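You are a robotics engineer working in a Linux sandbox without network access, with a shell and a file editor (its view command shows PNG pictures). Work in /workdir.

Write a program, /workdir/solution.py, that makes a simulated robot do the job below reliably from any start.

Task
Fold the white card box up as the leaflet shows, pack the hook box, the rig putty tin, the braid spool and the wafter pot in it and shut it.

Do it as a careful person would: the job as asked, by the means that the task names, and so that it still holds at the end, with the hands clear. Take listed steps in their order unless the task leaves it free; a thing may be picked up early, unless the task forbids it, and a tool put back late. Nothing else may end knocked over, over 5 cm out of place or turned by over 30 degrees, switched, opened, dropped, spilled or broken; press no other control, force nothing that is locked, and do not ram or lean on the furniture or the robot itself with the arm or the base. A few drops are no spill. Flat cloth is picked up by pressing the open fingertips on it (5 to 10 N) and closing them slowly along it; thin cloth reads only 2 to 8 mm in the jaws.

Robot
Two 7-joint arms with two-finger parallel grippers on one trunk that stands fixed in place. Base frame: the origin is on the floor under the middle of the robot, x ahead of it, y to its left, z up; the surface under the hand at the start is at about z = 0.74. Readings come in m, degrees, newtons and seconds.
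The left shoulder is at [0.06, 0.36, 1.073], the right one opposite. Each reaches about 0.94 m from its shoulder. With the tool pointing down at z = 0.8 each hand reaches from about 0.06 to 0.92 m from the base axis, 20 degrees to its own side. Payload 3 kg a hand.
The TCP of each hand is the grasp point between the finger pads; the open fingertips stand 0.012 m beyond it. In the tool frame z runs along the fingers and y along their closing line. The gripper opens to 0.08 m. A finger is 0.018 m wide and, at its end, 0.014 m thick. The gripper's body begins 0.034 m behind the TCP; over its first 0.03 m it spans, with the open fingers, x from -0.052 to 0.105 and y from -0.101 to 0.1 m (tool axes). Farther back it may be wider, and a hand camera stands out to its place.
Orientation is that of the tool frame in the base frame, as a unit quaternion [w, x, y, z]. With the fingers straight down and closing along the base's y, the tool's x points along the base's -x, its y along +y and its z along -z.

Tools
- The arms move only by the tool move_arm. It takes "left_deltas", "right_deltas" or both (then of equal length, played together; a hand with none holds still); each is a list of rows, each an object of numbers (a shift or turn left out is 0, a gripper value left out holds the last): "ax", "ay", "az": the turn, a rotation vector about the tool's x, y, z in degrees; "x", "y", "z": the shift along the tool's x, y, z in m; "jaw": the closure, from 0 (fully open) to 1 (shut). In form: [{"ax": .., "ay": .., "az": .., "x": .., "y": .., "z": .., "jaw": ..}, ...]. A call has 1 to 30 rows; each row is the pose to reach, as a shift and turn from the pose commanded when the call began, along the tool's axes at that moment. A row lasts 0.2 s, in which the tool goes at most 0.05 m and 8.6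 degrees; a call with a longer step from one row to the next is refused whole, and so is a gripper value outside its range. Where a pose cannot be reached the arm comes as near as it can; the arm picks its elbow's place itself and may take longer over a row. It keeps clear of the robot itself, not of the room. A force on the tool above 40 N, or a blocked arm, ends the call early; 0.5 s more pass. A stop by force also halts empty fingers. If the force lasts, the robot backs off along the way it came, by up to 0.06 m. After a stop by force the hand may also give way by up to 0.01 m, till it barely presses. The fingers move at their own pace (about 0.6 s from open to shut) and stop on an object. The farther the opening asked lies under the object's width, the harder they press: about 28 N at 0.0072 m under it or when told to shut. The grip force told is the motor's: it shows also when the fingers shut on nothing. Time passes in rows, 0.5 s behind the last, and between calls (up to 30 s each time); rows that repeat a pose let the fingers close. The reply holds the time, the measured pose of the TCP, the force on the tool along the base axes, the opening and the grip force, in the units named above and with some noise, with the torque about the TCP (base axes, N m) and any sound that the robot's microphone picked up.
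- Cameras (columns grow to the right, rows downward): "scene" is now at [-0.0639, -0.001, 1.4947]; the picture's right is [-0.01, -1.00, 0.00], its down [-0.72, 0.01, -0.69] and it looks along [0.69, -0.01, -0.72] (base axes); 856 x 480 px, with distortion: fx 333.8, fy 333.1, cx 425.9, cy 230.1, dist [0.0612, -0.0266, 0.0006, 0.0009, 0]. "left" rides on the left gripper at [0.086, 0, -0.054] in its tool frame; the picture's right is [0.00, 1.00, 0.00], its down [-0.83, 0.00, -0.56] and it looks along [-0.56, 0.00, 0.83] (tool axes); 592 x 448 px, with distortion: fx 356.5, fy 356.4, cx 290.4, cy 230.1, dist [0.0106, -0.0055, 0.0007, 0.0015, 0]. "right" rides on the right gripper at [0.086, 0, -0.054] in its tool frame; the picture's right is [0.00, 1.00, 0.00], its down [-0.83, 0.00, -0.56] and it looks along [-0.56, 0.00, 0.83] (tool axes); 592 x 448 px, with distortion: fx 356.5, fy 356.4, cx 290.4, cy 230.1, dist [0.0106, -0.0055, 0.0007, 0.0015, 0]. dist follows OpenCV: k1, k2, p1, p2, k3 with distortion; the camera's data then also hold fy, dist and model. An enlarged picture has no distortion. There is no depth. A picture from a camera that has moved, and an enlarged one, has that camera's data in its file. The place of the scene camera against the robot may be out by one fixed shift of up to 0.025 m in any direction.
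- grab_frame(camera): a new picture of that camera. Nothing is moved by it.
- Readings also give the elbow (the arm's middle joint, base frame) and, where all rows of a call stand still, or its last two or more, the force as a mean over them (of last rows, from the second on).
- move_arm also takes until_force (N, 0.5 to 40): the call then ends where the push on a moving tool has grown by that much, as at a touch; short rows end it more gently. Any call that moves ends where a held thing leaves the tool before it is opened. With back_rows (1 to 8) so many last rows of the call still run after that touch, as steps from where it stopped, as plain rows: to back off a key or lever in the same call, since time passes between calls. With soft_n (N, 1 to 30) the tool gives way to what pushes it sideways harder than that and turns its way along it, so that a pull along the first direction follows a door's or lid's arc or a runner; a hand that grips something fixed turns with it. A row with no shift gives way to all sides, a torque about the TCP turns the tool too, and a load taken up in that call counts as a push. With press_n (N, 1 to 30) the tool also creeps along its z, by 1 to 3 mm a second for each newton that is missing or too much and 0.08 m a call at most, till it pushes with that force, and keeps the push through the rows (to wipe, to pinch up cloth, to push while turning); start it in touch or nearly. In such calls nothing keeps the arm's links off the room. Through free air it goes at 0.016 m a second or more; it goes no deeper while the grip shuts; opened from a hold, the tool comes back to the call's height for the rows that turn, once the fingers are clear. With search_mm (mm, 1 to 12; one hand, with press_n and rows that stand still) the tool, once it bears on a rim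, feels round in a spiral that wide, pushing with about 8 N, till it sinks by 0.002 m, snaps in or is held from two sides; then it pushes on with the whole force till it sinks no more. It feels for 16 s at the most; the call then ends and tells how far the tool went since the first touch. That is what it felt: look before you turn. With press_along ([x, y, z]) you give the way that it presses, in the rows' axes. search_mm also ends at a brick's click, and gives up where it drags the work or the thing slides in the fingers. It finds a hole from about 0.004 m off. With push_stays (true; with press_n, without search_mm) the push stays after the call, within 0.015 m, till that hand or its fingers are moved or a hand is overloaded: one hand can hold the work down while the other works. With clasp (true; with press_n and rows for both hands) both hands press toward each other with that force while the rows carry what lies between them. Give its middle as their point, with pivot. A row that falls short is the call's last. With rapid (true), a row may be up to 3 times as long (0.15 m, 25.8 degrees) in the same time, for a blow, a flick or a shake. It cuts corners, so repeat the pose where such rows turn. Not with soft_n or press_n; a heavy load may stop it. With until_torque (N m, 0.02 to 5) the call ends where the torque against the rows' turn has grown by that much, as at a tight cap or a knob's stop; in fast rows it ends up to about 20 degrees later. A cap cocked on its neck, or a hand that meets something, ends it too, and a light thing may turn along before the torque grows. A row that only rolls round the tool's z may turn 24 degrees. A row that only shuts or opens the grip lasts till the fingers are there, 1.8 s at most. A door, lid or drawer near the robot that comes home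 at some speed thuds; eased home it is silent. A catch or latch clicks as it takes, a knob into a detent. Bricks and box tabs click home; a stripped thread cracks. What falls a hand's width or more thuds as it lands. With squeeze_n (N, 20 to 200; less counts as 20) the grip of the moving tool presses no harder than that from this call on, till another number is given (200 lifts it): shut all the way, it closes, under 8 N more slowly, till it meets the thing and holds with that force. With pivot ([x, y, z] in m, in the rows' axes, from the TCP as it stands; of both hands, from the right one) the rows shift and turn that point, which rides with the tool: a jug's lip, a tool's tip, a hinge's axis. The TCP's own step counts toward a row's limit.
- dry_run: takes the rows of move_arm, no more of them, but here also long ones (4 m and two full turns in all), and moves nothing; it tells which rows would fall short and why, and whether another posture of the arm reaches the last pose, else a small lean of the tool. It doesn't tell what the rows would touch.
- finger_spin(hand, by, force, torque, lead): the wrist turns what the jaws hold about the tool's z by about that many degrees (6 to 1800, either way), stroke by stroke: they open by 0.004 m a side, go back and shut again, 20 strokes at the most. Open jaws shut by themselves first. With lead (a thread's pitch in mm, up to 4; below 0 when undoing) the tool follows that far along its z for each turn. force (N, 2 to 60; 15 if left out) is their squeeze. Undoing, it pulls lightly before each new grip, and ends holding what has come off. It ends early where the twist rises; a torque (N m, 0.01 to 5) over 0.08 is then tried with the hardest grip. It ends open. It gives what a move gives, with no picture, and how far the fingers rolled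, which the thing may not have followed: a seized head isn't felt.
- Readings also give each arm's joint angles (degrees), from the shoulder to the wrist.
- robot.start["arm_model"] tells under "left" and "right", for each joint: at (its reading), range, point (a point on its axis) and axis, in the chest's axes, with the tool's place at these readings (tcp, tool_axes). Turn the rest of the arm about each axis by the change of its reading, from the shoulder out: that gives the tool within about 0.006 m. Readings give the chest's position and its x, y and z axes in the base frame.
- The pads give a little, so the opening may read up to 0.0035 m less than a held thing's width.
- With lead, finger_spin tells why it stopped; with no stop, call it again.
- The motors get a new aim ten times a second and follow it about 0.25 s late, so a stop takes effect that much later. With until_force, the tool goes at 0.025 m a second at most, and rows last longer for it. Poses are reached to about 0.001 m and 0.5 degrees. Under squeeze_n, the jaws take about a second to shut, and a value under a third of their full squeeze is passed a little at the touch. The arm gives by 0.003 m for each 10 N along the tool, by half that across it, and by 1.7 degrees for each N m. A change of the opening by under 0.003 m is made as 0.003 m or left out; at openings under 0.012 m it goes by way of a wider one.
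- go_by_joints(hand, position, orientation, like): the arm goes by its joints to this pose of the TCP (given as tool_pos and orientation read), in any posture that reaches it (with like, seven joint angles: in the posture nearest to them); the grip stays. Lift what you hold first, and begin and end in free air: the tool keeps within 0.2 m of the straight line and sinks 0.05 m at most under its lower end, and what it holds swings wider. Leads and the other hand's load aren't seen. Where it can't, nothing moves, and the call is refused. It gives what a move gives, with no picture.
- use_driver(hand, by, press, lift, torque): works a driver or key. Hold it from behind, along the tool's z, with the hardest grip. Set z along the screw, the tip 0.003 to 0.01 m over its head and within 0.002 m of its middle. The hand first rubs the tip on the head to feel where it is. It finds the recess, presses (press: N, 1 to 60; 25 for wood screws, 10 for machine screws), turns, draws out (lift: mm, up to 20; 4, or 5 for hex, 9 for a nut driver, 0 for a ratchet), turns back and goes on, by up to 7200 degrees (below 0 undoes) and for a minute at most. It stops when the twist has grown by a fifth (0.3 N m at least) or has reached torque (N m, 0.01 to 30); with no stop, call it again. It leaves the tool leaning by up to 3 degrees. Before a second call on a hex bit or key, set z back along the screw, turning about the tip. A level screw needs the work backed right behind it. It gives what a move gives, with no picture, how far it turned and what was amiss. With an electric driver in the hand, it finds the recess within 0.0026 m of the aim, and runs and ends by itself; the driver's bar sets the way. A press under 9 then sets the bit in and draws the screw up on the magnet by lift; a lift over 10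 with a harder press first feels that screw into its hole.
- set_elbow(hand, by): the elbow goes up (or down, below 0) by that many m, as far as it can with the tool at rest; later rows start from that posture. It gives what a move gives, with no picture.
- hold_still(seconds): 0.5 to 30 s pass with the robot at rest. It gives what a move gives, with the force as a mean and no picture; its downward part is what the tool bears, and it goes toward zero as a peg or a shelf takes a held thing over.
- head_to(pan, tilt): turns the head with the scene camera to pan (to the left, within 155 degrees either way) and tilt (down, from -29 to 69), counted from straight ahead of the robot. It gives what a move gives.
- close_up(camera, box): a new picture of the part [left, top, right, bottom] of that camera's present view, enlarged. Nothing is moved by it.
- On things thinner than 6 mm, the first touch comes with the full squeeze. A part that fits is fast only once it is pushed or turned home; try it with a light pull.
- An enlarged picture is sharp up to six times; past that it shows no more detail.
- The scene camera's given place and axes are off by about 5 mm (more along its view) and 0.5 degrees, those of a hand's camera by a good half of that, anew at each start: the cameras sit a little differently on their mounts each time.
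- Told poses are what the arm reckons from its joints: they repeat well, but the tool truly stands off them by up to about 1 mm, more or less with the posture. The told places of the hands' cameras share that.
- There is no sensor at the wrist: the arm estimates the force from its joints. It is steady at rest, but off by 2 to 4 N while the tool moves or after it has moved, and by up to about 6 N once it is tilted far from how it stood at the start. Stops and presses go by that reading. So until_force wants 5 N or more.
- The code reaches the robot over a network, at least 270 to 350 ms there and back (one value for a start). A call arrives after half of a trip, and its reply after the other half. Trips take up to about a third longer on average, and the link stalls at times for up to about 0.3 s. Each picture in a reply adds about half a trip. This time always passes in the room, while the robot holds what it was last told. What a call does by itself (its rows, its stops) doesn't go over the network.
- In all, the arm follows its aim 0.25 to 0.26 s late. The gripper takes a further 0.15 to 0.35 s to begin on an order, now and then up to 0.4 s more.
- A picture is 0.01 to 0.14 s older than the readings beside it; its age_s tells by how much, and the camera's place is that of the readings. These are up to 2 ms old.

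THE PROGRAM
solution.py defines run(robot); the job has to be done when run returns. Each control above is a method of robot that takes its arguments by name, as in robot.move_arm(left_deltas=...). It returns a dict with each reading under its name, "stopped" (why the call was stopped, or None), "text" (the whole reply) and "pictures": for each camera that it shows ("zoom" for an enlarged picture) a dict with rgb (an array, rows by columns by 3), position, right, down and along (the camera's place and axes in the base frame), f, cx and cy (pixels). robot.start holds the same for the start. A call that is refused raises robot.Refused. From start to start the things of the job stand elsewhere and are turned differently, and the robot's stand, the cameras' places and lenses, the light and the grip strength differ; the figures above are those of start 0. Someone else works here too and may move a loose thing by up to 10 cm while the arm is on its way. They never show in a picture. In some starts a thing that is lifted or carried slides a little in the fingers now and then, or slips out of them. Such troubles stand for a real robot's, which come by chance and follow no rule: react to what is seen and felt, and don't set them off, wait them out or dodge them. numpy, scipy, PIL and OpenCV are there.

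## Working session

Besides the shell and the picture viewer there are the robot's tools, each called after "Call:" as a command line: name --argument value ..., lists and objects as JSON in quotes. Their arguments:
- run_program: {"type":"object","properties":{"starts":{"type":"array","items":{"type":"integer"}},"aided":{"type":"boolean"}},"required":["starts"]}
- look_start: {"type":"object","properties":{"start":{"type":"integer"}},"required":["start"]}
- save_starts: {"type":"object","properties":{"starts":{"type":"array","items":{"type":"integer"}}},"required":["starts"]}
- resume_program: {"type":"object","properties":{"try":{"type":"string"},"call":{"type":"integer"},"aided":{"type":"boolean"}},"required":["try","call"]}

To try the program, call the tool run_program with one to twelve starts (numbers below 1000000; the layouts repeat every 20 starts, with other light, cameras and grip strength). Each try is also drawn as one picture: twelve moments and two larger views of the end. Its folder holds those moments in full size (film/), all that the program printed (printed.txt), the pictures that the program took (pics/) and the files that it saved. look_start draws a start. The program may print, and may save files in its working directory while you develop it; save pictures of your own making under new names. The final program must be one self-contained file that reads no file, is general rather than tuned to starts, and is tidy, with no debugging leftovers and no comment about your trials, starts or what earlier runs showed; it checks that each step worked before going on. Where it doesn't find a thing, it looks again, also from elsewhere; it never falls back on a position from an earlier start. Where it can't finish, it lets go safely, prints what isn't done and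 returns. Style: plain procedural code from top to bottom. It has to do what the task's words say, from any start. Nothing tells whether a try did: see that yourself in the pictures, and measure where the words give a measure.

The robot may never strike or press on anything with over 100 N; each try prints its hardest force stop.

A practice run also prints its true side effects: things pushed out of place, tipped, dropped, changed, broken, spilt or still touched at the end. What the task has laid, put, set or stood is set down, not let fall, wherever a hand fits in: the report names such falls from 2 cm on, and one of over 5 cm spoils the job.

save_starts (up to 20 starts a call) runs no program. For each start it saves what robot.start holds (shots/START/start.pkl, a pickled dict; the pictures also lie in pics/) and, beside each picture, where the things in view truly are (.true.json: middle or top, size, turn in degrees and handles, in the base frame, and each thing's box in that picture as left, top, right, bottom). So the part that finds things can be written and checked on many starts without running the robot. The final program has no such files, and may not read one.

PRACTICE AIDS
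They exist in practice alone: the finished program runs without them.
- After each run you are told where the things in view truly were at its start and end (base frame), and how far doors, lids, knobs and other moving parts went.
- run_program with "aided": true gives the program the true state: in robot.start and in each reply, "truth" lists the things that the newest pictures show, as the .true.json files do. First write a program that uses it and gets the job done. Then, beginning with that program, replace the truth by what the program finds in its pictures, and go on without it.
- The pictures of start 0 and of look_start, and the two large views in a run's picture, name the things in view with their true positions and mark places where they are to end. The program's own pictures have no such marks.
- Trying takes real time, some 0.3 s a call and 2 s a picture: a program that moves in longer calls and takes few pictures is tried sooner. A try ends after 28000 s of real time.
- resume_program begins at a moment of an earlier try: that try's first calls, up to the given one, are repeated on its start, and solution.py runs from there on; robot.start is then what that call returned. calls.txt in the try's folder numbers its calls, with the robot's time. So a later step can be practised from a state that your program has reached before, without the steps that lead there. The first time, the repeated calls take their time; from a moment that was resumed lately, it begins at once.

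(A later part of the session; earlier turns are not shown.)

```bash
cd /workdir/src; cat c_model.py d_see.py
```

```text
# ---------------------------------------------------------------- the box's shape
# Paired panels are named (part, 1) on the robot's side and (part, -1) on the far side.

def both_halves(half):
    return half + [(-u, v) for u, v in reversed(half)]


def blank():
    """Each panel's parent, hinge point, outward direction and outline in the flat blank."""
    panels = {
        'base': (None, (0, 0), V, both_halves([(96.5, -91.5), (96.5, 91.5)])),
        'front': ('base', (0, -91.5), -V, both_halves([(97.7, -91.5), (97.7, -144.5)])),
        'top': ('front', (0, -144.5), -V, both_halves([(97.7, -144.5), (97.7, -151.4)])),
        'inner': ('top', (0, -151.4), -V, both_halves([(93.5, -151.4), (91, -203.5)])),
        'back': ('base', (0, 91.5), V, both_halves([(97.2, 91.5), (97.2, 144.6)])),
        'lid': ('back', (0, 144.6), V, both_halves([(92.8, 144.6), (92.8, 317.5)])),
        'flap': ('lid', (0, 317.5), V, both_halves([(88, 317.5), (76.5, 362.5)])),
    }
    for s in (1, -1):
        ear = [(99.5, 88.2), (147.8, 88.2), (147.8, 128), (137.8, 148.3), (99.5, 148.3)]
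        pairs = {
            'side': ('base', (96.5 * s, 0), U * s, [(96.5, -88.2), (149.5, -88.2), (149.5, 88.2), (96.5, 88.2)]),
            'front ear': (('side', s), (0, -88.2), -V, [(u, -v) for u, v in ear]),
            'back ear': (('side', s), (0, 88.2), V, ear),
            'wing': ('lid', (91.9 * s, 0), U * s, [(91.9, 150), (103, 152), (111, 158), (120, 168), (129, 182),
                                                   (138, 200), (138, 294), (91.9, 311)]),
            'tab': ('inner', (0, -203.5), -V, [(35, -203.5), (68, -203.5), (66, -206.5), (37, -206.5)]),
            'slot': ('base', (0, 0), V, [(34, -87.8), (71.2, -87.8), (71.2, -82.7), (34, -82.7)]),
        }
        for part, (parent, hinge, outward, outline) in pairs.items():
            panels[part, s] = (parent, hinge, outward, [(u * s, v) for u, v in outline])
    return panels


def solid(name, panels):
    """A panel as bounding planes (normal, offset, white or not) and as points along its rims."""
    outline = np.array([(u, v, 0) for u, v in panels[name][3]])
    slot = name[0] == 'slot'
    low, high = (3, 3.05) if slot else (0, 3)
    creases = [(np.append(hinge, 0), outward) for other, (parent, hinge, outward, _) in panels.items()
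               if name in (other, parent) and other[0] != 'tab']
    planes, rims = [(*Z, high, not slot), (*-Z, -low, not slot)], []
    for a, b in zip(outline, np.roll(outline, -1, axis=0)):
        along, length = unit(b - a), np.linalg.norm(b - a)
        normal = np.cross(along, Z) * np.sign(np.cross(along, Z) @ (a - outline.mean(axis=0)))
        creased = any(abs((a - p) @ n) + abs((b - p) @ n) < 2 for p, n in creases)
        planes.append((*normal, normal @ a, creased))
        for distance in np.arange(2 + length % 4 / 2, length - 1, 4):
            rims += [(*(a + along * distance + Z * z), *along) for z in (low, high)]
    return np.array(planes, float), np.array(rims)


PANELS = blank()
SOLIDS = {name: solid(name, PANELS) for name in PANELS}


def frames():
    """For each panel the turn and shift that take it from the flat blank to where it is now."""
    result = {None: (box_axes(S.place[2]), np.append(S.place[:2], 0))}
    for name, (parent, hinge, outward, _) in PANELS.items():
        axes, origin = result[parent]
        pivot, turn = np.append(hinge, 1.5), turned(np.cross(outward, Z), S.fold[name])
        result[name] = (axes @ turn, origin + axes @ (pivot - turn @ pivot))
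    return result


def rim_points(names):
    """Points and directions along the rims of these panels, in table coordinates."""
    placed = frames()
    points = [SOLIDS[name][1][:, :3] @ placed[name][0].T + placed[name][1] for name in names]
    directions = [SOLIDS[name][1][:, 3:] @ placed[name][0].T for name in names]
    return np.vstack(points), np.vstack(directions)


# ---------------------------------------------------------------- pictures

def as_view(camera, picture):
    """A picture without distortion, with its camera's data and a measure of whiteness."""
    lens = np.array([[picture['f'], 0, picture['cx'] - 0.5],
                     [0, picture.get('fy', picture['f']), picture['cy'] - 0.5], [0, 0, 1]])
    rgb = np.asarray(picture['rgb'], np.float32)
    if 'dist' in picture:
        grid = cv2.initUndistortRectifyMap(lens, np.array(picture['dist']), None, lens, rgb.shape[1::-1], cv2.CV_32F)
        rgb = cv2.remap(rgb, *grid, cv2.INTER_LINEAR, borderMode=cv2.BORDER_REPLICATE)
    log = np.log(cv2.GaussianBlur(rgb, (0, 0), 0.7) + 10)
    return SimpleNamespace(
        camera=camera, lens=lens, position=np.array(picture['position']) * 1000 - TABLE,
        axes=np.array([picture['right'], picture['down'], picture['along']]),
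        white=log[..., 2] - 0.5 * log[..., 0], hue=log[..., [0, 2]] - log[..., [1]], light=log[..., 1])


def grab(camera):
    return as_view(camera, S.robot.grab_frame(camera=camera)['pictures'][camera])


def enlarge(middle, width):
    """An enlarged picture from the scene camera, so wide around a point."""
    x, y = project(S.scene, middle)
    half = width / 2 * S.scene.lens[0, 0] / ((middle - S.scene.position) @ S.scene.axes[2])
    rows, columns = S.scene.white.shape
    box = np.clip([x - half, y - half * 0.56, x + half, y + half * 0.56], 0, [columns, rows] * 2)
    return as_view('scene', S.robot.close_up(camera='scene', box=[int(n) for n in box])['pictures']['zoom'])


def viewpoint(view):
    """The camera's place and axes, corrected by how it really sits on its mount."""
    mount = S.mount[view.camera]
    return (view.position + view.axes.T @ mount[:3],
            Rotation.from_rotvec(mount[3:], degrees=True).as_matrix() @ view.axes)


def project(view, points):
    position, axes = viewpoint(view)
    image = (points - position) @ (view.lens @ axes).T
    return image[..., :2] / np.maximum(image[..., 2:], 1)


def sample(image, pixels):
    pixels = pixels.astype(np.float32)
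    return cv2.remap(image, pixels[..., 0], pixels[..., 1], cv2.INTER_LINEAR)


def grid(xs, ys, z=0):
    return np.stack(np.broadcast_arrays(xs[:, None], ys[None, :], z), axis=-1).astype(float)


def in_view(view, pixels, margin=0):
    return ((pixels > margin) & (pixels < np.array(view.white.shape[::-1]) - 1 - margin)).all(axis=-1)


# ---------------------------------------------------------------- seeing the box

def shows_white(view, pixels):
    """Whether the box, as it is thought to be, shows a white face at these pixels."""
    position, axes = viewpoint(view)
    rays = np.c_[pixels.reshape(-1, 2), np.ones(pixels.size // 2)] @ np.linalg.inv(view.lens @ axes).T
    depth, white, placed = np.full(len(rays), np.inf), np.zeros(len(rays)), frames()
    for name, (planes, _) in SOLIDS.items():
        turn, origin = placed[name]
        normals = planes[:, :3] @ turn.T
        slope = normals @ rays.T + 1e-12
        reach = (planes[:, 3] - normals @ (position - origin))[:, None] / slope
        entries = np.where(slope < 0, reach, -np.inf)
        entry = entries.max(axis=0)
        hit = (entry > 0) & (entry < np.minimum(depth, np.where(slope > 0, reach, np.inf).min(axis=0)))
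        depth[hit], white[hit] = entry[hit], planes[entries[:, hit].argmax(axis=0), 4]
    return white.reshape(pixels.shape[:-1])


def expected_edges(view, names):
    """The rim points that should show as edges: their numbers, pixels and normals toward the white."""
    points, directions = rim_points(names)
    pixels = project(view, points)
    along = project(view, points + directions) - pixels
    across = along[:, ::-1] * [1, -1] / (np.linalg.norm(along, axis=1, keepdims=True) + 1e-9)
    ahead, behind = shows_white(view, np.stack([pixels + 0.4 * across, pixels - 0.4 * across]))
    chosen = np.flatnonzero((ahead != behind) & in_view(view, pixels, 4))
    return chosen, pixels[chosen], (across * (ahead - behind)[:, None])[chosen]


def rise(view, pixels, normals, offsets):
    """How much whiter the picture gets across each edge point, at offsets along its normal."""
    if not len(pixels):
        return np.zeros((0, len(offsets)))
    places = pixels[:, None] + normals[:, None] * offsets[None, :, None]
    return sample(view.white, places + normals[:, None]) - sample(view.white, places - normals[:, None])


def support(view, names, slack=0.7):
    """For each expected edge point of these panels, from 0 to 1: how well the picture shows it."""
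    _, pixels, normals = expected_edges(view, names)
    return np.clip(rise(view, pixels, normals, steps(-slack, slack, 0.7)).max(axis=1) / 0.12 - 0.3, 0, 1)


def match_edges(view, radius):
    """Pairs the expected edge points with the edges of the picture within the radius."""
    chosen, pixels, normals = expected_edges(view, PANELS)
    offsets = steps(-radius, radius, 0.25)
    strength = rise(view, pixels, normals, offsets)
    best = (strength * (1 - 0.3 * (offsets / radius) ** 2)).argmax(axis=1)
    good = (strength.max(axis=1) > 0.07) & (best > 0) & (best < len(offsets) - 1)
    return chosen[good], (pixels + normals * offsets[best][:, None])[good], normals[good]


def fit(views, hinges=(), cameras=(), radii=(6, 3, 2)):
    """Adjusts the box's place, these hinges and these cameras' mounts to the pictures' edges."""
    def apply(values):
        S.place, angles, mounts = np.split(values, [3, 3 + len(hinges)])
        S.fold.update(zip(hinges, angles))
        S.mount.update(zip(cameras, mounts.reshape(-1, 6)))

    def errors(values):
        apply(values)
        points, _ = rim_points(PANELS)
        gaps = [((project(view, points[chosen]) - pixels) * normals).sum(axis=1)
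                for view, (chosen, pixels, normals) in zip(views, matches)]
        return np.concatenate(gaps + [(values - likely) / spread])

    spread = [100] * 3 + [20] * len(hinges)
    for camera in cameras:
        spread += [30 if camera == 'scene' else 5] * 3 + [0.7] * 3
    for radius in radii:
        start = np.concatenate([S.place, [S.fold[h] for h in hinges], *[S.mount[c] for c in cameras]])
        likely = np.append(start[:3 + len(hinges)], np.zeros(6 * len(cameras)))
        matches = [match_edges(view, radius) for view in views]
        apply(least_squares(errors, start, loss='cauchy', f_scale=radius / 4, max_nfev=12, x_scale='jac').x)


def search(view, turns):
    """Moves the box to where, on the whole table, its outline suits the picture best."""
    def outline(image, limit):
        return np.clip(image - cv2.GaussianBlur(image, (0, 0), 4), -limit, limit)

    cells, around = grid(steps(200, 1010, 3), steps(-750, 750, 3)), steps(-420, 420, 3)
    pixels = project(view, cells)
    seen = cv2.erode(in_view(view, pixels).astype(np.float32), np.ones((17, 17)))
    picture = outline(sample(view.white, pixels), 0.15) * seen
    model = outline(shows_white(view, project(view, grid(around + S.place[0], around + S.place[1]))), 1)
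    best = (-np.inf, None)
    for turn in turns:
        spin = cv2.getRotationMatrix2D((len(around) // 2,) * 2, turn, 1)
        score = cv2.filter2D(picture, -1, cv2.warpAffine(model, spin, model.shape), borderType=cv2.BORDER_CONSTANT)
        if score.max() > best[0]:
            best = (score.max(), [*cells.reshape(-1, 3)[score.argmax(), :2], S.place[2] + turn])
    S.place = np.array(best[1])


def scan(view, hinge, low, high):
    """Sets a hinge to the angle in this range at which its panel suits the picture best."""
    def score(angle):
        S.fold[hinge] = angle
        return (support(view, [hinge]) - 0.35).sum()

    S.fold[hinge] = max(steps(low, high, 0.7 if hinge == 'lid' else 2), key=score)
```

```bash
cd /workdir/src; cat e_items.py
```

```text
# ---------------------------------------------------------------- seeing the bench and the items

def learn_wood(view):
    """Notes the table's colour in this camera, from around the flat blank."""
    around = grid(steps(-40, 190, 6), steps(-300, 460, 6)) * [-1, 1, 1]
    pixels = project(view, around @ box_axes(S.place[2]).T + on_table((0, 0, 0)))
    bare = in_view(view, pixels) & (shows_white(view, pixels) == 0)
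    S.wood[view.camera] = np.median(sample(view.hue, pixels)[bare], axis=0)


def map_bench(view):
    """Finds the table's near and side edges, and the ground that the leaflet covers."""
    xs, ys = steps(280, 1150, 3), steps(-840, 840, 3)
    pixels = project(view, grid(xs, ys))
    hue = cv2.GaussianBlur(sample(view.hue, pixels), (0, 0), 1) - S.wood['scene']
    card = cv2.dilate(shows_white(view, pixels), np.ones((7, 7))) > 0
    wood = (np.linalg.norm(hue, axis=2) < 0.12) & in_view(view, pixels)
    share = wood[:, abs(ys) < 450].sum(axis=1) / (~card[:, abs(ys) < 450]).sum(axis=1)
    rim = xs[np.argmax(cv2.blur(share, (1, 7)).ravel() > 0.6)]
    S.edge = rim + 36 * (rim - view.position[0]) / view.position[2]  # the top's near face is wood, too
    across = cv2.blur((wood | card)[(xs > S.edge) & (xs < S.edge + 450)].mean(axis=0), (1, 15)).ravel()
    S.ends = ys[across > 0.6][[0, -1]]

    light = sample(view.light, pixels)
    pale = (hue[..., 1] - hue[..., 0] > 0.15) & (light > np.median(light[wood]) - 0.2) & ~card
    pale &= (xs[:, None] > S.edge + 250) & (ys > S.ends[0] + 30) & (ys < S.ends[1] - 30)
    pale = cv2.morphologyEx(pale.astype(np.uint8), cv2.MORPH_OPEN, np.ones((4, 4)))
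    pale = cv2.morphologyEx(pale, cv2.MORPH_CLOSE, np.ones((5, 5)))
    outlines = cv2.findContours(pale, cv2.RETR_EXTERNAL, cv2.CHAIN_APPROX_SIMPLE)[0]
    if not outlines:
        raise Trouble('the leaflet is not in view')
    columns, rows = cv2.convexHull(max(outlines, key=cv2.contourArea))[:, 0].T
    S.leaflet = np.c_[xs[rows], ys[columns]]


def item_colour(view, item, cells):
    """1 where these cells of the table show the item's colour."""
    pixels = project(view, cells)
    hue = sample(view.hue, pixels) - S.wood[view.camera]
    strength = np.linalg.norm(hue, axis=2)
    on_top = (cells[..., 0] > S.edge - 20) & (cells[..., 1] > S.ends[0] + 10) & (cells[..., 1] < S.ends[1] - 10)
    return ((strength > item.vivid) & (hue @ cos_sin(item.hue) > 0.8 * strength)
            & in_view(view, pixels) & on_top).astype(np.float32)


def brick_outline(item, yaw, foot):
    """What a brick-shaped item with rounded edges covers in a top view, if its foot shows so far aside."""
    corners = np.array([(a * (item.length - 3), b * (item.width - 3)) for a in (-0.5, 0.5) for b in (-0.5, 0.5)])
    corners = corners @ turned(Z, yaw)[:2, :2].T
    points = np.r_[corners + 0.03 * foot, corners + 0.9 * foot][:, ::-1] + 50
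    return cv2.fillConvexPoly(np.zeros((101, 101), np.uint8), cv2.convexHull((points * 16).astype(np.int32)), 1, 8, 4)


def find_item(view, item, floor=0):
    """Looks for an item that stands on this height; updates its place and says whether it was seen."""
    top = floor + item.height
    cells = grid(steps(S.edge - 20, 1000, 2), steps(*S.ends, 2), top)
    amount = cv2.boxFilter(item_colour(view, item, cells), -1, (31, 31), normalize=False,
                           borderType=cv2.BORDER_CONSTANT) * 4
    if amount.max() < item.least_area:
        return False
    x, y, _ = cells.reshape(-1, 3)[cv2.GaussianBlur(amount, (0, 0), 3).argmax()]
    around, near = steps(-100, 100, 1), grid(steps(-50, 50, 1), steps(-50, 50, 1))[..., :2]
    cells = grid(x + around, y + around, top)
    if item.label:
        # a round item is found by the rim of its white label
        pixels = project(view, cells)
        image = sample(view.light, pixels)
        image = np.clip((image - cv2.GaussianBlur(image, (0, 0), 2.5)) / 0.15, -0.6, 0.6) * in_view(view, pixels, 8)
        shapes = {0: np.linalg.norm(near, axis=2) < item.label}
    else:
        image = cv2.morphologyEx(item_colour(view, item, cells), cv2.MORPH_CLOSE, np.ones((5, 5)))
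        eye = viewpoint(view)[0]
        foot = (eye[:2] - (x, y)) * item.height / (eye[2] - floor)
        shapes = {yaw: brick_outline(item, yaw, foot) for yaw in range(0, 180, 2)}
    best = (0.5, None)
    for yaw, shape in shapes.items():
        pattern = shape.astype(np.float32)
        pattern = cv2.GaussianBlur(pattern, (0, 0), 1) - cv2.GaussianBlur(pattern, (0, 0), 2 if item.label else 4)
        score = cv2.matchTemplate(image, pattern * 2 / abs(pattern).sum(), cv2.TM_CCORR)
        if score.max() > best[0]:
            best = (score.max(), near.reshape(-1, 2)[score.argmax()] + (x, y), yaw)
    if best[1] is None:
        return False
    item.score, item.place, item.yaw = best[0], np.append(best[1], floor), best[2]
    return True


# ---------------------------------------------------------------- keeping track of the scene

def whole_table():
    """A picture of the whole table, with the hands drawn out of the way."""
    move({hand: [(np.array([380, 550 * SIDE[hand], 210]), pointing(V * SIDE[hand]), 80)] for hand in SIDE}, 40)
    view = enlarge(np.array([620, 0, 0]), 1700)
    park()
    return view


def survey():
    """Finds the blank, uses it to learn how the cameras sit, and maps the bench."""
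    for tilt in (46, 52, 40):
        S.reply = S.robot.head_to(pan=0, tilt=tilt)
        S.scene = grab('scene')
        wide = whole_table()
        S.place, S.lid_side = np.array([600.0, 0, -90]), -1
        search(wide, [turn + flip for turn in range(-48, 49, 3) for flip in (0, 180)])
        S.lid_side = int(np.sign(S.place[2]))
        close = enlarge(on_table((0, 70, 0)), 780)
        fit([close], radii=(10, 5, 2))
        if support(close, PANELS, 1.4).mean() > 0.6:
            break
    else:
        raise Trouble('the flat box is not in view')
    S.back, S.front = ('left', 'right')[::S.lid_side]
    seen_at, views = S.place.copy(), []
    for camera, u, v in ((V, 0, 30), (U, 30, 0)):
        travel({S.front: at((u, -130 - v, 190), pointing(camera * [1, -1, 1]), 80),
                S.back: at((u, 240 + v, 190), pointing(camera), 80)}, 190)
        views += [grab(S.front), grab(S.back)]
    park()
    search(views[0], [0])
    fit(views, radii=(14,))
    fit(views, cameras=list(SIDE), radii=(14, 10, 6, 4))
    S.mount['scene'][:3] = close.axes @ np.append(S.place[:2] - seen_at[:2], 0)
    fit(views + [close], cameras=list(S.mount), radii=(8, 4, 2, 2))
    if min(support(view, PANELS, 2.8).mean() for view in views + [close]) < 0.6:
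        raise Trouble('the cameras disagree on where the flat box lies')
    for view in views + [wide]:
        learn_wood(view)
    map_bench(wide)
    for item in ITEMS:
        if not find_item(wide, item):
            hunt(item)


def hunt(item):
    """Looks for an item all over the table, in the end with the hands' cameras."""
    if find_item(whole_table(), item):
        return
    for hand in SIDE:
        for x, y, camera in ((600, 330, -U), (600, 330, V), (600, 330, -V), (S.edge + 100, 120, V)):
            mirror = np.array([1, SIDE[hand], 1])
            if camera @ V >= 0:
                travel({hand: (np.array([x, y, 300]) * mirror, pointing(camera * mirror), 80)}, 280)
                if find_item(grab(hand), item):
                    park(hand)
                    return
        park(hand)
    raise Trouble(f'the {item.name} is nowhere to be seen')


def look(ranges=None):
    """Updates the box's place and folds, these hinges anywhere in their ranges, and the loose items near it."""
    believed = dict(S.fold)
    for _ in range(3):
        view = enlarge(on_table((0, 80, 30)), 760)
        fit([view], radii=(10, 6, 3))
        for hinge, (low, high) in (ranges or {}).items():
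            scan(view, hinge, low, high)
        fit([view], [hinge for hinge in PANELS if S.fold[hinge] and hinge not in S.hidden], radii=(4, 3, 2))
        if support(view, PANELS, 1.4).mean() > 0.65:
            for item in ITEMS:
                if not item.packed:
                    find_item(view, item)
            return view
        S.fold.update(believed)
        search(enlarge(np.array([620, 0, 0]), 1400), range(-40, 41, 4))
    raise Trouble('the box cannot be made out')


def confirm(hand):
    """Makes sure from close by that the box is still where it was last seen."""
    if support(grab(hand), PANELS, 7).mean() < 0.5:
        raise Trouble('the box is not where it was')


# ---------------------------------------------------------------- handling the items

def tip_at(point, axes, gap=None):
    return point - axes[:, 2] * FINGER_END, axes, gap


def hand_for(item):
    return 'left' if item.place[1] > 0 else 'right'


def radius_of(item):
    return item.width / 2 if item.label else np.hypot(item.width, item.length) / 2


def to_shoulder(hand, point):
    return (np.array([60, 360 * SIDE[hand], 0]) - point) * [1, 1, 0]


def hand_room(point, axes):
    """How far a hand with its fingertips at this point stays from the leaflet and the standing box."""
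    obstacles = [S.leaflet]
    if S.fold['side', -1] > 30:
        box = np.array([on_table((u, v, 0))[:2] for u, v in ((100, -95), (100, 330), (-100, 330), (-100, -95))])
        if cv2.pointPolygonTest(box.astype(np.float32), tuple(point[:2]), False) < 0:
            obstacles.append(box)
    body = np.array([(x, y, -60) for x, y in ((108, 20), (108, -20), (33, 102), (33, -102), (-33, 102),
                                              (-33, -102), (-55, 0))]) @ axes.T + point
    return min(-cv2.pointPolygonTest(obstacle.astype(np.float32), tuple(corner[:2]), True)
               for obstacle in obstacles for corner in body)


def plan_grip(item):
    """The best way to take an item: tool axes, its width in the jaws, and whether it can be packed so."""
    hand = hand_for(item)
    back = to_shoulder(hand, item.place)
    too_far = max(np.linalg.norm(back) - 775, 0)
    options = []
    for turn in range(0, 360, 15 if item.label else 90):
        camera = np.array([*cos_sin(item.yaw + turn), 0])
        width = item.length if turn % 180 else item.width
        lean = np.degrees(np.arcsin(np.clip(too_far / (230 * camera @ unit(back) + 1e-6), -1, 1)))
        axes = pointing(camera, np.clip(lean, -35, 15))
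        room = min([hand_room(item.place, axes)]
                   + [np.linalg.norm(item.place + axes[:, 1] * y - other.place) - radius_of(other) - 8
                      for other in ITEMS if other is not item for y in (-47, 47)])
        cost = (10 * max(20 - room, 0) + 0.3 * abs(wrist_turn(hand, axes) * SIDE[hand] - 100) + 2 * abs(lean)
                + 150 * (width > item.width) + 300 * (not -35 <= lean <= 15))
        options.append((cost, axes, width, width == item.width and abs(lean) < 3))
    return min(options, key=lambda option: option[0])[1:]


def pick_up(item):
    """Takes an item, after a look from just above it; returns the hand and the plan that it followed."""
    for _ in range(4):
        hand, (axes, width, packable) = hand_for(item), plan_grip(item)
        aimed_at = item.place
        travel({hand: tip_at(aimed_at + 85 * Z, axes, 80)}, S.overhead)
        if not find_item(grab(hand), item, aimed_at[2]):
            park(hand)
            hunt(item)
            continue
        new_axes, width, packable = plan_grip(item)
        if hand_for(item) == hand and np.linalg.norm(item.place - aimed_at) < 12 and new_axes[:, 0] @ axes[:, 0] > 0.95:
            break
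        if hand_for(item) != hand:
            park(hand)
    else:
        raise Trouble(f'the {item.name} does not stay put')
    go(hand, [tip_at(item.place + (item.height + 12) * Z, new_axes)], 15)
    go(hand, [tip_at(item.place + 7 * Z, new_axes)], 5, until_force=14)
    set_gap(hand, 0)
    if not holds(hand, width):
        raise Trouble(f'the {item.name} is not in the jaws')
    return hand, new_axes, width, packable


def holds(hand, width):
    return width - 6 < opening(hand) < width + 4


def set_down(hand, point, axes, width):
    """Lowers what the hand holds onto a point below it and lets go."""
    go(hand, [tip_at(point + 22 * Z, axes)], 10)
    if not holds(hand, width):
        raise Trouble('the item has slipped in the jaws')
    go(hand, [tip_at(point + 7.5 * Z, axes)] * 2, 3)
    set_gap(hand, min(opening(hand) + 7, 80))
    go(hand, [shifted(hand, 55 * Z)], 10)


def work_place(y=0, inset=97):
    """The box's place square to the robot, so far in from the table's edge and toward the front hand."""
    return np.array([S.edge + inset, -y * S.lid_side, 90 * S.lid_side])


def in_the_way(point, radius):
    """Whether a thing here would meet the box on its way to the work place, or the hands that fold it."""
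    front_end = -110 if S.fold['inner'] > 45 else -220
    areas = [(work_place(), 185, -265, 405)]
    areas += [(place, 162, front_end, 375) for place in np.linspace(S.place, work_place(), 12)]
    for place, half, low, high in areas:
        u, v, _ = box_axes(place[2]).T @ (point - np.append(place[:2], 0))
        if abs(u) < half + radius and low - radius < v < high + radius:
            return True
    return False


def free_spot(item, hand, axes):
    """The nearest place on the table where an item is out of the way and easy to take again."""
    spots = grid(steps(S.edge + 65, 820, 15), steps(S.ends[0] + 55, S.ends[1] - 55, 15)).reshape(-1, 3)
    for spot in sorted(spots, key=lambda spot: np.linalg.norm(spot - item.place)):
        if (spot[1] * SIDE[hand] > 100 and 350 < np.linalg.norm(to_shoulder(hand, spot)) < 740
                and all(np.linalg.norm(spot - other.place) > 105 for other in ITEMS if other is not item)
                and cv2.pointPolygonTest(S.leaflet.astype(np.float32), tuple(spot[:2]), True) < -125
                and not in_the_way(spot, radius_of(item) + 18)
                and all(hand_room(point, axes) > min(10, hand_room(item.place, axes) - 1)
                        for point in np.linspace(item.place, spot, 8))):
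            return spot
    raise Trouble(f'there is no free place for the {item.name}')


def put_aside(item, hand, axes, width):
    spot = free_spot(item, hand, axes)
    travel({hand: tip_at(spot + 42 * Z, axes)}, 42 if item.place[2] == 0 else 70)
    set_down(hand, spot, axes, width)
    item.place = spot


def clear_way():
    """Puts aside every item that lies where the box is going to be folded."""
    for _ in range(8):
        blocking = [item for item in ITEMS if not item.packed and in_the_way(item.place, radius_of(item))]
        if not blocking:
            return
        item = max(blocking, key=lambda item: abs(item.place[1]))
        try:
            hand, axes, width, _ = pick_up(item)
            put_aside(item, hand, axes, width)
        except Trouble as trouble:
            back_off(trouble)
        park()
        if not find_item(enlarge(item.place, 500), item):
            hunt(item)
        look()
    raise Trouble('the bench could not be cleared')


def put_in(item):
    """Takes an item to its place in the box; one that lies awkwardly is only put down handier."""
    hand, axes, width, packable = pick_up(item)
    if not packable:
        put_aside(item, hand, axes, width)
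        return
    u, v, _ = in_box(item.place)
    level = pointing(V * SIDE[hand] * S.lid_side)
    if v > 120:
        # round the far side of the raised lid, so that nothing is carried above it
        way = [(-160, max(v, 400) if v > 330 else v, 135)] + [(-160, 280, 135)] * bool(v > 280) + [(-160, 130, 85)]
        travel({hand: at(way[0], level)}, 135)
        go(hand, [at(point, level) for point in way[1:] + [(*item.slot, 72)]])
    else:
        travel({hand: at((*item.slot, 72), level)}, 72)
    set_down(hand, on_table((*item.slot, 3.5)), at((0, 0, 0), level)[1], width)


def back_off(trouble):
    """After trouble: sets down what is held, lets go and draws the hands back along their fingers."""
    print('Trying again:', trouble)
    for hand in SIDE:
        try:
            if S.reply[hand + '_gripper_force'] > 10 and opening(hand) > 30:
                go(hand, [shifted(hand, (5 + FINGER_END - S.aim[hand][0][2]) * Z)], 5, until_force=7)
        except Trouble:
            pass
        try:
            if S.aim[hand][0][2] < 140 or opening(hand) < 14:
                set_gap(hand, min(max(opening(hand) + 10, 24), 80))
                go(hand, [shifted(hand, -40 * S.aim[hand][1][:, 2])], 10)
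        except Trouble as further:
            print('While backing off:', further)
```

```bash
cd /workdir/src; cat f_fold.py g_run.py x_debug.py
```

```text
# ---------------------------------------------------------------- moving the box

def glide(grips, goal, step):
    """Moves hands that are fixed to the box, given as {hand: (point, axes)}, till it is at the goal."""
    ways = {hand: [] for hand in grips}
    distance = np.linalg.norm((goal - S.place) * [1, 1, 4])
    for S.place in [*np.linspace(S.place, goal, int(distance / step) + 3)[1:], goal, goal]:
        for hand, (point, axes) in grips.items():
            ways[hand].append(at(point, axes))
    move(ways)


def drag(goal):
    """Slides the box with fingertips pressed on both its flat ends."""
    grips = {S.front: (np.array([0, -150, -2]), pointing(-V)), S.back: (np.array([0, 240, -2]), pointing(V))}
    travel({hand: at(point + 95 * Z, axes, 30) for hand, (point, axes) in grips.items()})
    confirm(S.front)
    for height, step in ((12, 20), (0, 3)):
        move({hand: [at(point + height * Z, axes)] for hand, (point, axes) in grips.items()}, step)
    glide(grips, goal, 10)
    move({hand: [shifted(hand, 20 * Z)] for hand in grips})


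def tow(goal):
    """Slides the box by its far side wall."""
    point, axes = np.array([-97, -20, 32]), pointing(-V, 12)
    travel({S.front: at(point + 75 * Z, axes, 44)})
    confirm(S.front)
    go(S.front, [at(point + 35 * Z, axes)], 15)
    go(S.front, [at(point, axes)], 8)
    set_gap(S.front, 0)
    glide({S.front: (point, axes)}, goal, 15)
    set_gap(S.front, 40)
    go(S.front, [shifted(S.front, 45 * Z)])


def bring(goal):
    for _ in range(4):
        if (abs(goal - S.place) < (10, 18, 3.5)).all():
            return
        (tow if S.fold['front'] > 20 else drag)(goal)
        park()
        look()
    raise Trouble('the box does not slide to its place')


# ---------------------------------------------------------------- bending a flat panel up

def low_corner(axes, outward=None, gap=14):
    """The fingertips' lowest edge; with a panel's outward direction, where they touch that panel."""
    x = -FINGER_HALF * np.sign(np.round(axes[2, 0], 2))
    y = 0 if outward is None else -(FINGER_THICK + gap / 2) * np.sign(axes[:, 1] @ outward)
    return np.array([x, y, FINGER_END])


def hold_down(hand, spot, camera, depth=8, lean=0, gap=80):
    """Pins a flat part of the box to the table with both fingertips."""
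    axes, point = pointing(camera, lean), np.append(spot, 3)
    touch = low_corner(axes)
    travel({hand: at(point + 95 * Z, axes, gap, touch)})
    confirm(hand)
    go(hand, [at(point + 10 * Z, axes, None, touch)], 15)
    # the arm yields outward under load, so the aim goes toward the shoulder as well as down
    inward = box_axes(S.place[2]).T @ unit(to_shoulder(hand, on_table(point)))
    go(hand, [at(p, axes, None, touch) for p in (point, point + depth * (0.4 * inward - Z))], 3)


def crack(hand, hinge, outward, length, axes):
    """Raises a flat panel enough to get a finger under it, by pushing on its cut edge and lifting."""
    touch, hinge, grip = low_corner(axes, outward), np.append(hinge, 0), 7

    def pose(reach, height, gap=None):
        return at(hinge + outward * reach + Z * height, axes, gap, touch)

    travel({hand: pose(length + 7, 6, 14)}, 90)
    for first, last, low in ((0, 30, -0.5), (6, 54, 1.5)):
        c0, s0 = cos_sin(first)
        if first == 0:
            way = [pose(length + 5, z) for z in (3, 1.8, 0.9, 0.2, low)]
            way += [pose(length - push, low) for push in np.arange(-3.7, grip, 1.3)]
        else:
            way = [pose(length * c0 - push, low) for push in (-8, -4, 0, grip / 2)]
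        for angle in steps(first, last, 6):
            c, s = cos_sin(angle)
            way.append(pose(length * c - grip + 0.05 * angle, length * (s - s0) + low))
        go(hand, way + [pose(length * c, length * (s - s0) - 5), pose(length + 8, 4)], 12)


def crease(hand, hinge, outward, length, axes, peak, spread=14):
    """Bends a raised panel over to the peak angle and holds it there, so that it stays about half as far.

    The jaws open to the spread on the way, which keeps the hand's body away from the other hand."""
    def pose(angle, under=True):
        gap = np.interp(angle, (40, 90), (14, spread)) if under else spread
        c, s = cos_sin(angle)
        reach = length - 8 - 5 * min(angle / 45, 1)
        point = np.append(hinge, 1.5) + outward * (reach * c + 1.5 * s) + Z * (reach * s - 1.5 * c * (angle > 90))
        return at(point, axes, gap, low_corner(axes, outward, gap))

    outside = at(np.append(hinge, 5) + outward * (length + 12), axes, 14, low_corner(axes, outward))
    if S.aim[hand][0][2] > 100:
        travel({hand: outside}, 90)
    go(hand, [outside])
    go(hand, [pose(angle) for angle in steps(0, peak, 5)], 6)
    wait(6)
    go(hand, [pose(angle, False) for angle in steps(peak, 0.4 * peak, 5)], 6)


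def stronger(hinge, peak, wanted, limit):
    """The angle to bend a crease to: the usual one at first, then as its rest angle asks for."""
    if hinge in S.peak and S.fold[hinge] > 0.4 * S.peak[hinge]:
        peak = S.peak[hinge] * wanted / S.fold[hinge]
    S.peak[hinge] = min(peak, limit)
    return S.peak[hinge]


# ---------------------------------------------------------------- the leaflet's steps

def raise_side(s):
    side, axes = ('side', s), pointing(-V, 15)
    hold_down(S.back, (-35 * s, 70), -U * s, depth=9, lean=0 if s > 0 else -8)
    if S.fold[side] < 20:
        crack(S.front, (96.5 * s, -10), U * s, 53, axes)
    crease(S.front, (92.5 * s, -75), U * s, 53, axes, stronger(side, 160, 88, 172))
    S.fold[side] = 87


def turn_ears(part):
    """Pinches both ears of one end in turn and swings them in."""
    end, hand, other = (-1, S.front, S.back) if part == 'front ear' else (1, S.back, S.front)
    hold_down(other, (0, 200 if end < 0 else -150), -V * end)
    for s in (1, -1):
        ear = (part, s)
        if S.fold[ear] > 76:
            continue

        def pose(angle, gap=None, out=0):
            c, sine = cos_sin(angle)
            along = V * end * c - U * s * sine
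            return at(np.array([(97.5 + out) * s, 88.2 * end, 30]) + 44 * along, pointing(along), gap)

        first, peak = max(S.fold[ear], 0), stronger(ear, 146, 86, 160)
        travel({hand: pose(first, 40, 4)}, 80)
        go(hand, [pose(first, 0, 2)] + [pose(first, 0)] * 4)
        go(hand, [pose(angle) for angle in steps(first, peak, 7.5)])
        wait(5)
        go(hand, [pose(angle) for angle in steps(peak, 0.6 * peak, 7.5)])
        set_gap(hand, 30)
        go(hand, [shifted(hand, 45 * Z)])
        S.fold[ear] = 85


def raise_front():
    """Lifts the front wall, still in line with its inner wall, by the tabs' edge and creases it."""
    axes, length = pointing(U), 112

    def pose(v, z, gap=None):
        return at((0, v - 91.5, z), axes, gap, low_corner(axes, -V))

    hold_down(S.back, (0, 35), V, lean=15)
    travel({S.front: pose(-length - 7, 6, 14)})
    if S.fold['front'] < 12:
        go(S.front, [pose(-length - 5, -0.5), pose(8 - length, -0.5)], 1.3)
        go(S.front, [pose(8 - length * c, length * s - 0.5) for c, s in map(cos_sin, range(3, 46, 3))], 7)
        wait(3)
        go(S.front, [pose(-90, 55), pose(-120, 20)], 8)
    arc = [pose(-108 * c, 95 * s) for c, s in map(cos_sin, steps(12, 88, 11))]
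    go(S.front, arc, 6)
    wait(5)
    go(S.front, arc[:2:-1] + [pose(-110, 70)], 12)
    S.fold['front'] = 46


def roll_over():
    """Rolls the inner wall over the front ears and presses its tabs into their slots."""
    axes = pointing(U)

    def pose(v, z, gap=None):
        return at((0, v - 91.5, z), axes, gap, low_corner(axes, -V, 52))

    def astride(v, z, gap):
        try:
            go(S.front, [at((0, v, z), axes, gap)] * 3, 3)
        except Trouble:
            pass  # the wall gives way between the fingers, which can end a move early

    hold_down(S.back, (0, 200), V)
    travel({S.front: pose(-118, 40, 52)}, 130)
    first = np.clip(S.fold['front'] - 15, 20, 45)
    go(S.front, [pose(-101 * c - 1.5 * s, 1.5 + 101 * s - 1.5 * c) for c, s in map(cos_sin, steps(first, 90, 5))], 8)
    go(S.front, [pose(np.interp(angle, (25, 65), (1.8, -3)) + 48 * cos_sin(angle)[1] - 1.5 * cos_sin(angle)[0],
                      54.5 + 48 * cos_sin(angle)[0] + 1.5 * cos_sin(angle)[1]) for angle in range(5, 91, 5)], 3)
    go(S.front, [pose(17.2 + 27.8 * cos_sin(angle)[0] + 1.5 * cos_sin(angle)[1] + angle / 30,
                      54.5 - 27.8 * cos_sin(angle)[1] + 1.5 * cos_sin(angle)[0]) for angle in range(5, 71, 5)], 1.2)
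    S.clicks = 0
    for v, gap in ((-94.7, 40), (-89.7, 30), (-88, 24)):
        astride(v, 27, gap)
    for deeper in (0, 2, 4):
        for z, gap in ((20, 16), (8, 16), (2 - deeper, 16), (2 - deeper, 0), (-1 - deeper, 0), (2 - deeper, 16), (14, 16)):
            astride(-88, z, gap)
        if S.clicks:
            break
    set_gap(S.front, 30)
    go(S.front, [shifted(S.front, 60 * Z)])
    if S.clicks:
        S.fold.update({'front': 89.5, 'top': 83, 'inner': 96.5, ('front ear', 1): 90, ('front ear', -1): 90})
        S.hidden |= {'front', ('front ear', 1), ('front ear', -1)}


def raise_wing(s):
    wing, axes = ('wing', s), pointing(V, 18)
    hold_down(S.front, (-5 * s, 185), -V, depth=11, lean=20, gap=66)
    if S.fold[wing] < 20:
        crack(S.back, (91.9 * s, 255), U * s, 46, axes)
    crease(S.back, (89 * s, 260), U * s, 46, axes, stronger(wing, 162, 94, 174), spread=70)
    S.fold[wing] = 94


def raise_flap():
    """The flap is left well short of square: its spring against the front wall keeps the lid shut."""
    axes = pointing(-U, 15)
    hold_down(S.front, (0, 195), -V, depth=11, lean=20)
    if S.fold['flap'] < 20:
        crack(S.back, (-38, 317.5), V, 45, axes)
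    crease(S.back, (-38, 315), V, 45, axes, stronger('flap', 108, 62, 135))
    S.fold['flap'] = 62


def press_front_wall(lean):
    """Pins the box by the top of its front wall, with the hand leaning away from the lid."""
    axes, point = pointing(-V, lean), np.array([0, -90, 56])
    touch = low_corner(axes)
    travel({S.front: at(point + 60 * Z, axes, 40, touch)})
    confirm(S.front)
    go(S.front, [at(point + 12 * Z, axes, None, touch)], 12)
    go(S.front, [at(point + height * Z, axes, None, touch) for height in (2, -4)], 3)


def raise_back():
    """Pinches the flap and swings the lid and the back wall up as one."""
    flap = S.fold['flap'] + 4
    level = pointing(U, 90 - flap, toward=V)

    def pose(angle, gap=None, off=21, short=0):
        turn = turned(U, angle)
        point = np.array([0, 91.5, 1.5]) + turn @ (V * (226 - short) - level[:, 2] * (off - FINGER_END))
        return at(point, turn @ level, gap)

    first = S.fold['back']
    press_front_wall(30)
    travel({S.back: pose(first, 40, 72)}, S.overhead)
    go(S.back, [pose(first, off=33)], 8)
    set_gap(S.back, 0)
    S.overhead = 240
    go(S.back, [pose(angle, off=33, short=min(angle / 10, 1)) for angle in steps(first, 85, 3)])
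    wait(4)
    go(S.back, [pose(angle, off=33) for angle in steps(85, 34, 5)])
    set_gap(S.back, 40)
    go(S.back, [pose(34, off=82)])
    go(S.front, [shifted(S.front, 40 * Z)])
    S.fold['back'] = 31


def behind_lid(angle, reach=None, off=0):
    """The pose of the open hand with a fingertip on the outside of the lid.

    The angle is that of the lid to the table: the back wall comes up first, then the lid turns on it."""
    reach = reach or np.interp(angle, (45, 100, 135), (158, 150, 66))
    (c, s), (back_c, back_s) = cos_sin(angle), cos_sin(min(angle, 90))
    outside = np.array([0, s, -c])
    point = np.array([0, 91.5 + 53.1 * back_c, 1.5 + 53.1 * back_s]) + np.array([0, c, s]) * reach + outside * (1.5 + off)
    # in the end the rear finger comes down behind the back wall and keeps the box from sliding
    lean = min(np.interp(angle, (15, 35), (35, 45)), np.degrees(np.arccos(np.clip((93.5 - point[1]) / 80, -1, 1))))
    axes = pointing(U, lean, toward=V)
    touch = min(((0, -y * np.sign(axes[1, 1]), FINGER_END) for y in (40, 40 + FINGER_THICK)),
                key=lambda corner: outside @ axes @ corner)
    return at(point, axes, 80, touch)


def shut_lid():
    """Swings the lid over with one hand while the other pushes the flap in behind the front wall."""
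    def swing(first, last, step):
        go(S.back, [behind_lid(angle) for angle in steps(first, last, step)])

    def before_flap(v, z):
        return at((0, v, z), pointing(-V, 20), 50, (-FINGER_HALF, 0, FINGER_END))

    away = box_axes(S.place[2]) @ (0, -30, 12)
    first = max(S.fold['back'] + S.fold['lid'] - 11, 14)
    press_front_wall(40)
    travel({S.back: behind_lid(first, 215)}, S.overhead)
    go(S.back, [behind_lid(first)], 10)
    swing(first, 139, 3)
    go(S.front, [shifted(S.front, away), before_flap(-160, 74)])
    swing(139, 160, 2)
    go(S.front, [before_flap(v, z) for v, z in ((-110, 73), (-100, 72), (-90, 68), (-83, 67), (-77, 67))], 3)
    swing(160, 170, 1)
    go(S.front, [shifted(S.front, away)], 5)
    swing(170, 180, 1)
    go(S.back, [behind_lid(180, off=-off) for off in (1, 2, 3, 3, 3)])
    wait(3)
    go(S.back, [behind_lid(180, off=off) for off in (0, 4, 8, 12, 20, 40, 60)])
    S.fold.update({'back': 89, 'lid': 92, 'flap': 87})
    S.hidden |= {'flap', ('wing', 1), ('wing', -1), ('back ear', 1), ('back ear', -1)}


# ---------------------------------------------------------------- the job

def carry_out(what, place, action, wanted, ranges):
    """Does one step with the box at this place, till its hinges are seen at no less than the wanted angles."""
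    for _ in range(4):
        try:
            clear_way()
            bring(place)
            action()
        except Trouble as trouble:
            back_off(trouble)
        park()
        look(ranges)
        if all(S.fold[hinge] >= angle for hinge, angle in wanted.items()):
            return
    raise Trouble(f'could not {what}')


def fold_box():
    middle, aside = work_place(), work_place(140)
    for s in (1, -1):
        carry_out('raise a side', middle, lambda: raise_side(s), {('side', s): 79},
                  {('side', s): (0, 125), ('front ear', s): (-30, 30), ('back ear', s): (-30, 30)})
    for part in ('front ear', 'back ear'):
        carry_out(f'turn the {part}s in', middle, lambda: turn_ears(part), {(part, 1): 76, (part, -1): 76},
                  {(part, 1): (-30, 125), (part, -1): (-30, 125)})
    carry_out('raise the front wall', middle, raise_front, {'front': 30}, {'front': (0, 95)})
    carry_out('lock the front wall', middle, roll_over, {'front': 85, 'inner': 85}, {'front': (0, 95)})
    for s in (1, -1):
        carry_out('raise a wing', aside, lambda: raise_wing(s), {('wing', s): 88}, {('wing', s): (0, 130)})
    carry_out('raise the flap', aside, raise_flap, {'flap': 54}, {'flap': (0, 110)})
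    carry_out('raise the back wall', work_place(0, 120), raise_back, {'back': 22}, {'back': (0, 90)})


def pack_items():
    for item in ITEMS:
        for _ in range(5):
            try:
                put_in(item)
            except Trouble as trouble:
                back_off(trouble)
            park()
            view = look()
            if find_item(view, item, 3) and (abs(in_box(item.place)[:2] - item.slot) < 14).all():
                item.packed = True
                break
        else:
            raise Trouble(f'could not pack the {item.name}')


def run(robot):
    S.robot, S.reply, S.clicks, S.overhead = robot, robot.start, 0, 150
    S.aim = {hand: measured(hand) for hand in SIDE}
    S.mount = {camera: np.zeros(6) for camera in ('scene', *SIDE)}
    S.fold, S.hidden, S.peak, S.wood = dict.fromkeys(PANELS, 0), {'top', 'inner'}, {}, {}
    for item in ITEMS:
        item.packed = False
    stages = [('finding the things', survey), ('folding the box', fold_box), ('packing the items', pack_items),
              ('shutting the lid', lambda: carry_out('shut the lid', work_place(0, 120), shut_lid, {'back': 80, 'lid': 85}, {}))]
    try:
        park()
        while stages:
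            stages[0][1]()
            stages.pop(0)
        print('The box is folded, packed and shut.')
    except (Trouble, robot.Refused) as trouble:
        print(f'Not done: {", ".join(name for name, _ in stages)} ({trouble}).')
        back_off(trouble)
        park()


# ======== development only
import pickle,time as _t
np.set_printoptions(precision=1,suppress=True,linewidth=200)
LOG=open('log.txt','w'); TR={}; NOW={}; CALLS=[0]; VERBOSE=set(); STOP_AFTER=None; RESUME=None
def log(*a): print('[%d]'%CALLS[0],*a,file=LOG,flush=True)
def short(n): return n[:4] if isinstance(n,str) else ''.join(w[0] for w in n[0].split())+'+-'[n[1]<0]
def truth_name(n):
    if isinstance(n,str): return dict(front='front wall',top='wall top',inner='inner wall',back='back wall',lid='lid',flap='lid flap').get(n)
    return ('right ' if n[1]*-S.lid_side>0 else 'left ')+n[0].replace('wing','lid wing')
def angles(): return ' '.join('%s=%.0f'%(short(n),NOW[truth_name(n)]['now']) for n in PANELS if truth_name(n) in NOW and abs(NOW[truth_name(n)]['now'])>.9)
def tipf(h):
    p,R,_=measured(h); return '%s %s F%s o%.0f'%('FL'[h==getattr(S,'back','')],in_box(p+R[:,2]*12).round(0),(box_axes(S.place[2]).T@force(h)).round(0),opening(h))
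class Spy:
    def __init__(s,r): s.r=r; s.start=r.start; s.Refused=r.Refused
    def __getattr__(s,n):
        def f(**k):
            r=getattr(s.r,n)(**k)
            if n!='dry_run': CALLS[0]+=1
            if 'truth' in r: NOW.clear(); NOW.update({t['name'].replace('white card box ',''):t for t in r['truth']}); TR.update(NOW)
            for l in r['text'].split('\n'):
                if l.startswith(('heard','stopped')) or 'short' in l: log('TEXT',l[:200])
            return r
        return f
import sys as _sys
def caller():
    f=_sys._getframe(2); o=[]
    while f and f.f_code.co_name!='run': 
        if f.f_code.co_name not in('go','move','<lambda>','fold_box','carry_out','w','_move'): o.append(f.f_code.co_name)
        f=f.f_back
    return o
_move0=move
def move(ways,step=30,**k):
    try: _move0(ways,step,**k)
    finally:
        c=caller()
        if hasattr(S,'back') and not {'park','travel','whole_table'}&set(c): log(' ','<'.join(c[:2]),*[tipf(h) for h in(S.front,S.back) if h in ways],angles())
_look0=look
def look(ranges=None):
    v=_look0(ranges); e=''
    if 'white card box' in NOW:
        b=NOW['white card box']; e=np.r_[S.place[:2]-np.array(b['centre'][:2])*1000,(S.place[2]-b['yaw']-90+180)%360-180]
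    log('LOOK t=%.0f'%S.reply['time'],S.place,'err',e,'sup %.2f'%support(v,PANELS,1.4).mean(),' '.join('%s=%.0f'%(short(n),a) for n,a in S.fold.items() if a),'| true',angles())
    pickle.dump(({k:v for k,v in vars(S).items() if k not in('robot','reply','scene')},[vars(i) for i in ITEMS],CALLS[0]),open('state_%03d.pkl'%CALLS[0],'wb'))
    return v
_grab0=grab
def confirm(hand):
    v=grab(hand); s=support(v,PANELS,7); log('confirm',hand,len(s),'%.2f'%s.mean())
    if s.mean()<0.5: raise Trouble('the box is not where it was')
_find0=find_item
def find_item(view,item,floor=0):
    ok=_find0(view,item,floor)
    if ok and caller()[0]!='look': log('item',view.camera,item.name,item.place,item.yaw,'%.2f'%item.score,'err',item.place[:2]-np.array(NOW[item.name]['centre'][:2])*1000 if item.name in NOW else '')
    return ok
_back0=back_off
def back_off(t): log('TROUBLE',t); _back0(t)
_run0=run
def run(robot):
    t=_t.process_time(); _run0(Spy(robot)); log('END cpu %.0f'%(_t.process_time()-t))
```

```bash
cd /workdir; cat > dev/names.py <<'E'
import dis,sys,builtins,types
src=open('/workdir/solution.py').read()
co=compile(src,'s','exec')
defs=set(i.argval for i in dis.get_instructions(co) if i.opname=='STORE_NAME')
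def walk(c):
    for i in dis.get_instructions(c):
        if i.opname in('LOAD_GLOBAL',) and i.argval not in defs and not hasattr(builtins,i.argval): print('undefined',i.argval,c.co_name)
        if i.opname=='LOAD_GLOBAL' or (i.opname=='LOAD_NAME'): used.add(i.argval)
    for k in c.co_consts:
        if isinstance(k,types.CodeType): walk(k)
used=set(); walk(co); print('unused',sorted(defs-used))
E
python3 dev/names.py; ls runs | tail -3; cat dev/off.py
```

```text
unused ['RESUME', 'STOP_AFTER', 'VERBOSE', '__doc__', '_grab0']
063_start33
063_start49
063_start50
import json,glob,pickle,time,sys,os
SRC='/workdir/src/'
for f in ('a_head','b_move','c_model','d_see','e_items','f_fold','g_run'):
    if os.path.exists(SRC+f+'.py'): exec(compile(open(SRC+f+'.py').read(),SRC+f+'.py','exec'))
np.set_printoptions(precision=2,suppress=True,linewidth=170)
def load(f,camera=None):
    c=json.load(open(f[:-4]+'.json')); c['rgb']=cv2.imread(f)[:,:,::-1]
    k=f[:-4].split('_')[-1]; v=as_view(camera or ('scene' if k=='zoom' else k),c); v.rgb=c['rgb']; v.file=f; v.raw=c
    if 'dist' in c: v.rgb=cv2.undistort(np.ascontiguousarray(c['rgb']),v.lens,np.array(c['dist']))
    return v
def reset():
    S.fold={n:0. for n in PANELS}; S.mount={c:np.zeros(6) for c in('scene','left','right')}; S.lid_side=-1; S.place=np.array([600.,0,-90])
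def draw(v,k=1):
    im=cv2.resize(np.ascontiguousarray(v.rgb[:,:,::-1]),None,fx=k,fy=k,interpolation=cv2.INTER_CUBIC)
    _,p,n=expected_edges(v,PANELS); s=support(v,PANELS)
    for (x,y),g in zip(p,s): cv2.circle(im,(int(((x+.5)*k-.5)*16),int(((y+.5)*k-.5)*16)),14,(0,255,0) if g>.5 else (0,0,255),-1,cv2.LINE_AA,4)
    return im
def tile(ims,cols,w=None,out='/tmp/m.png'):
    w=w or ims[0].shape[1]; ims=[cv2.resize(i,(w,int(i.shape[0]*w/i.shape[1])),interpolation=cv2.INTER_AREA) for i in ims]
    h=max(i.shape[0] for i in ims); W=np.zeros((h*((len(ims)+cols-1)//cols),w*cols,3),np.uint8)
    for n,i in enumerate(ims): W[n//cols*h:n//cols*h+i.shape[0],n%cols*w:n%cols*w+w]=i if i.ndim==3 else i[...,None]
    cv2.imwrite(out,W)
```

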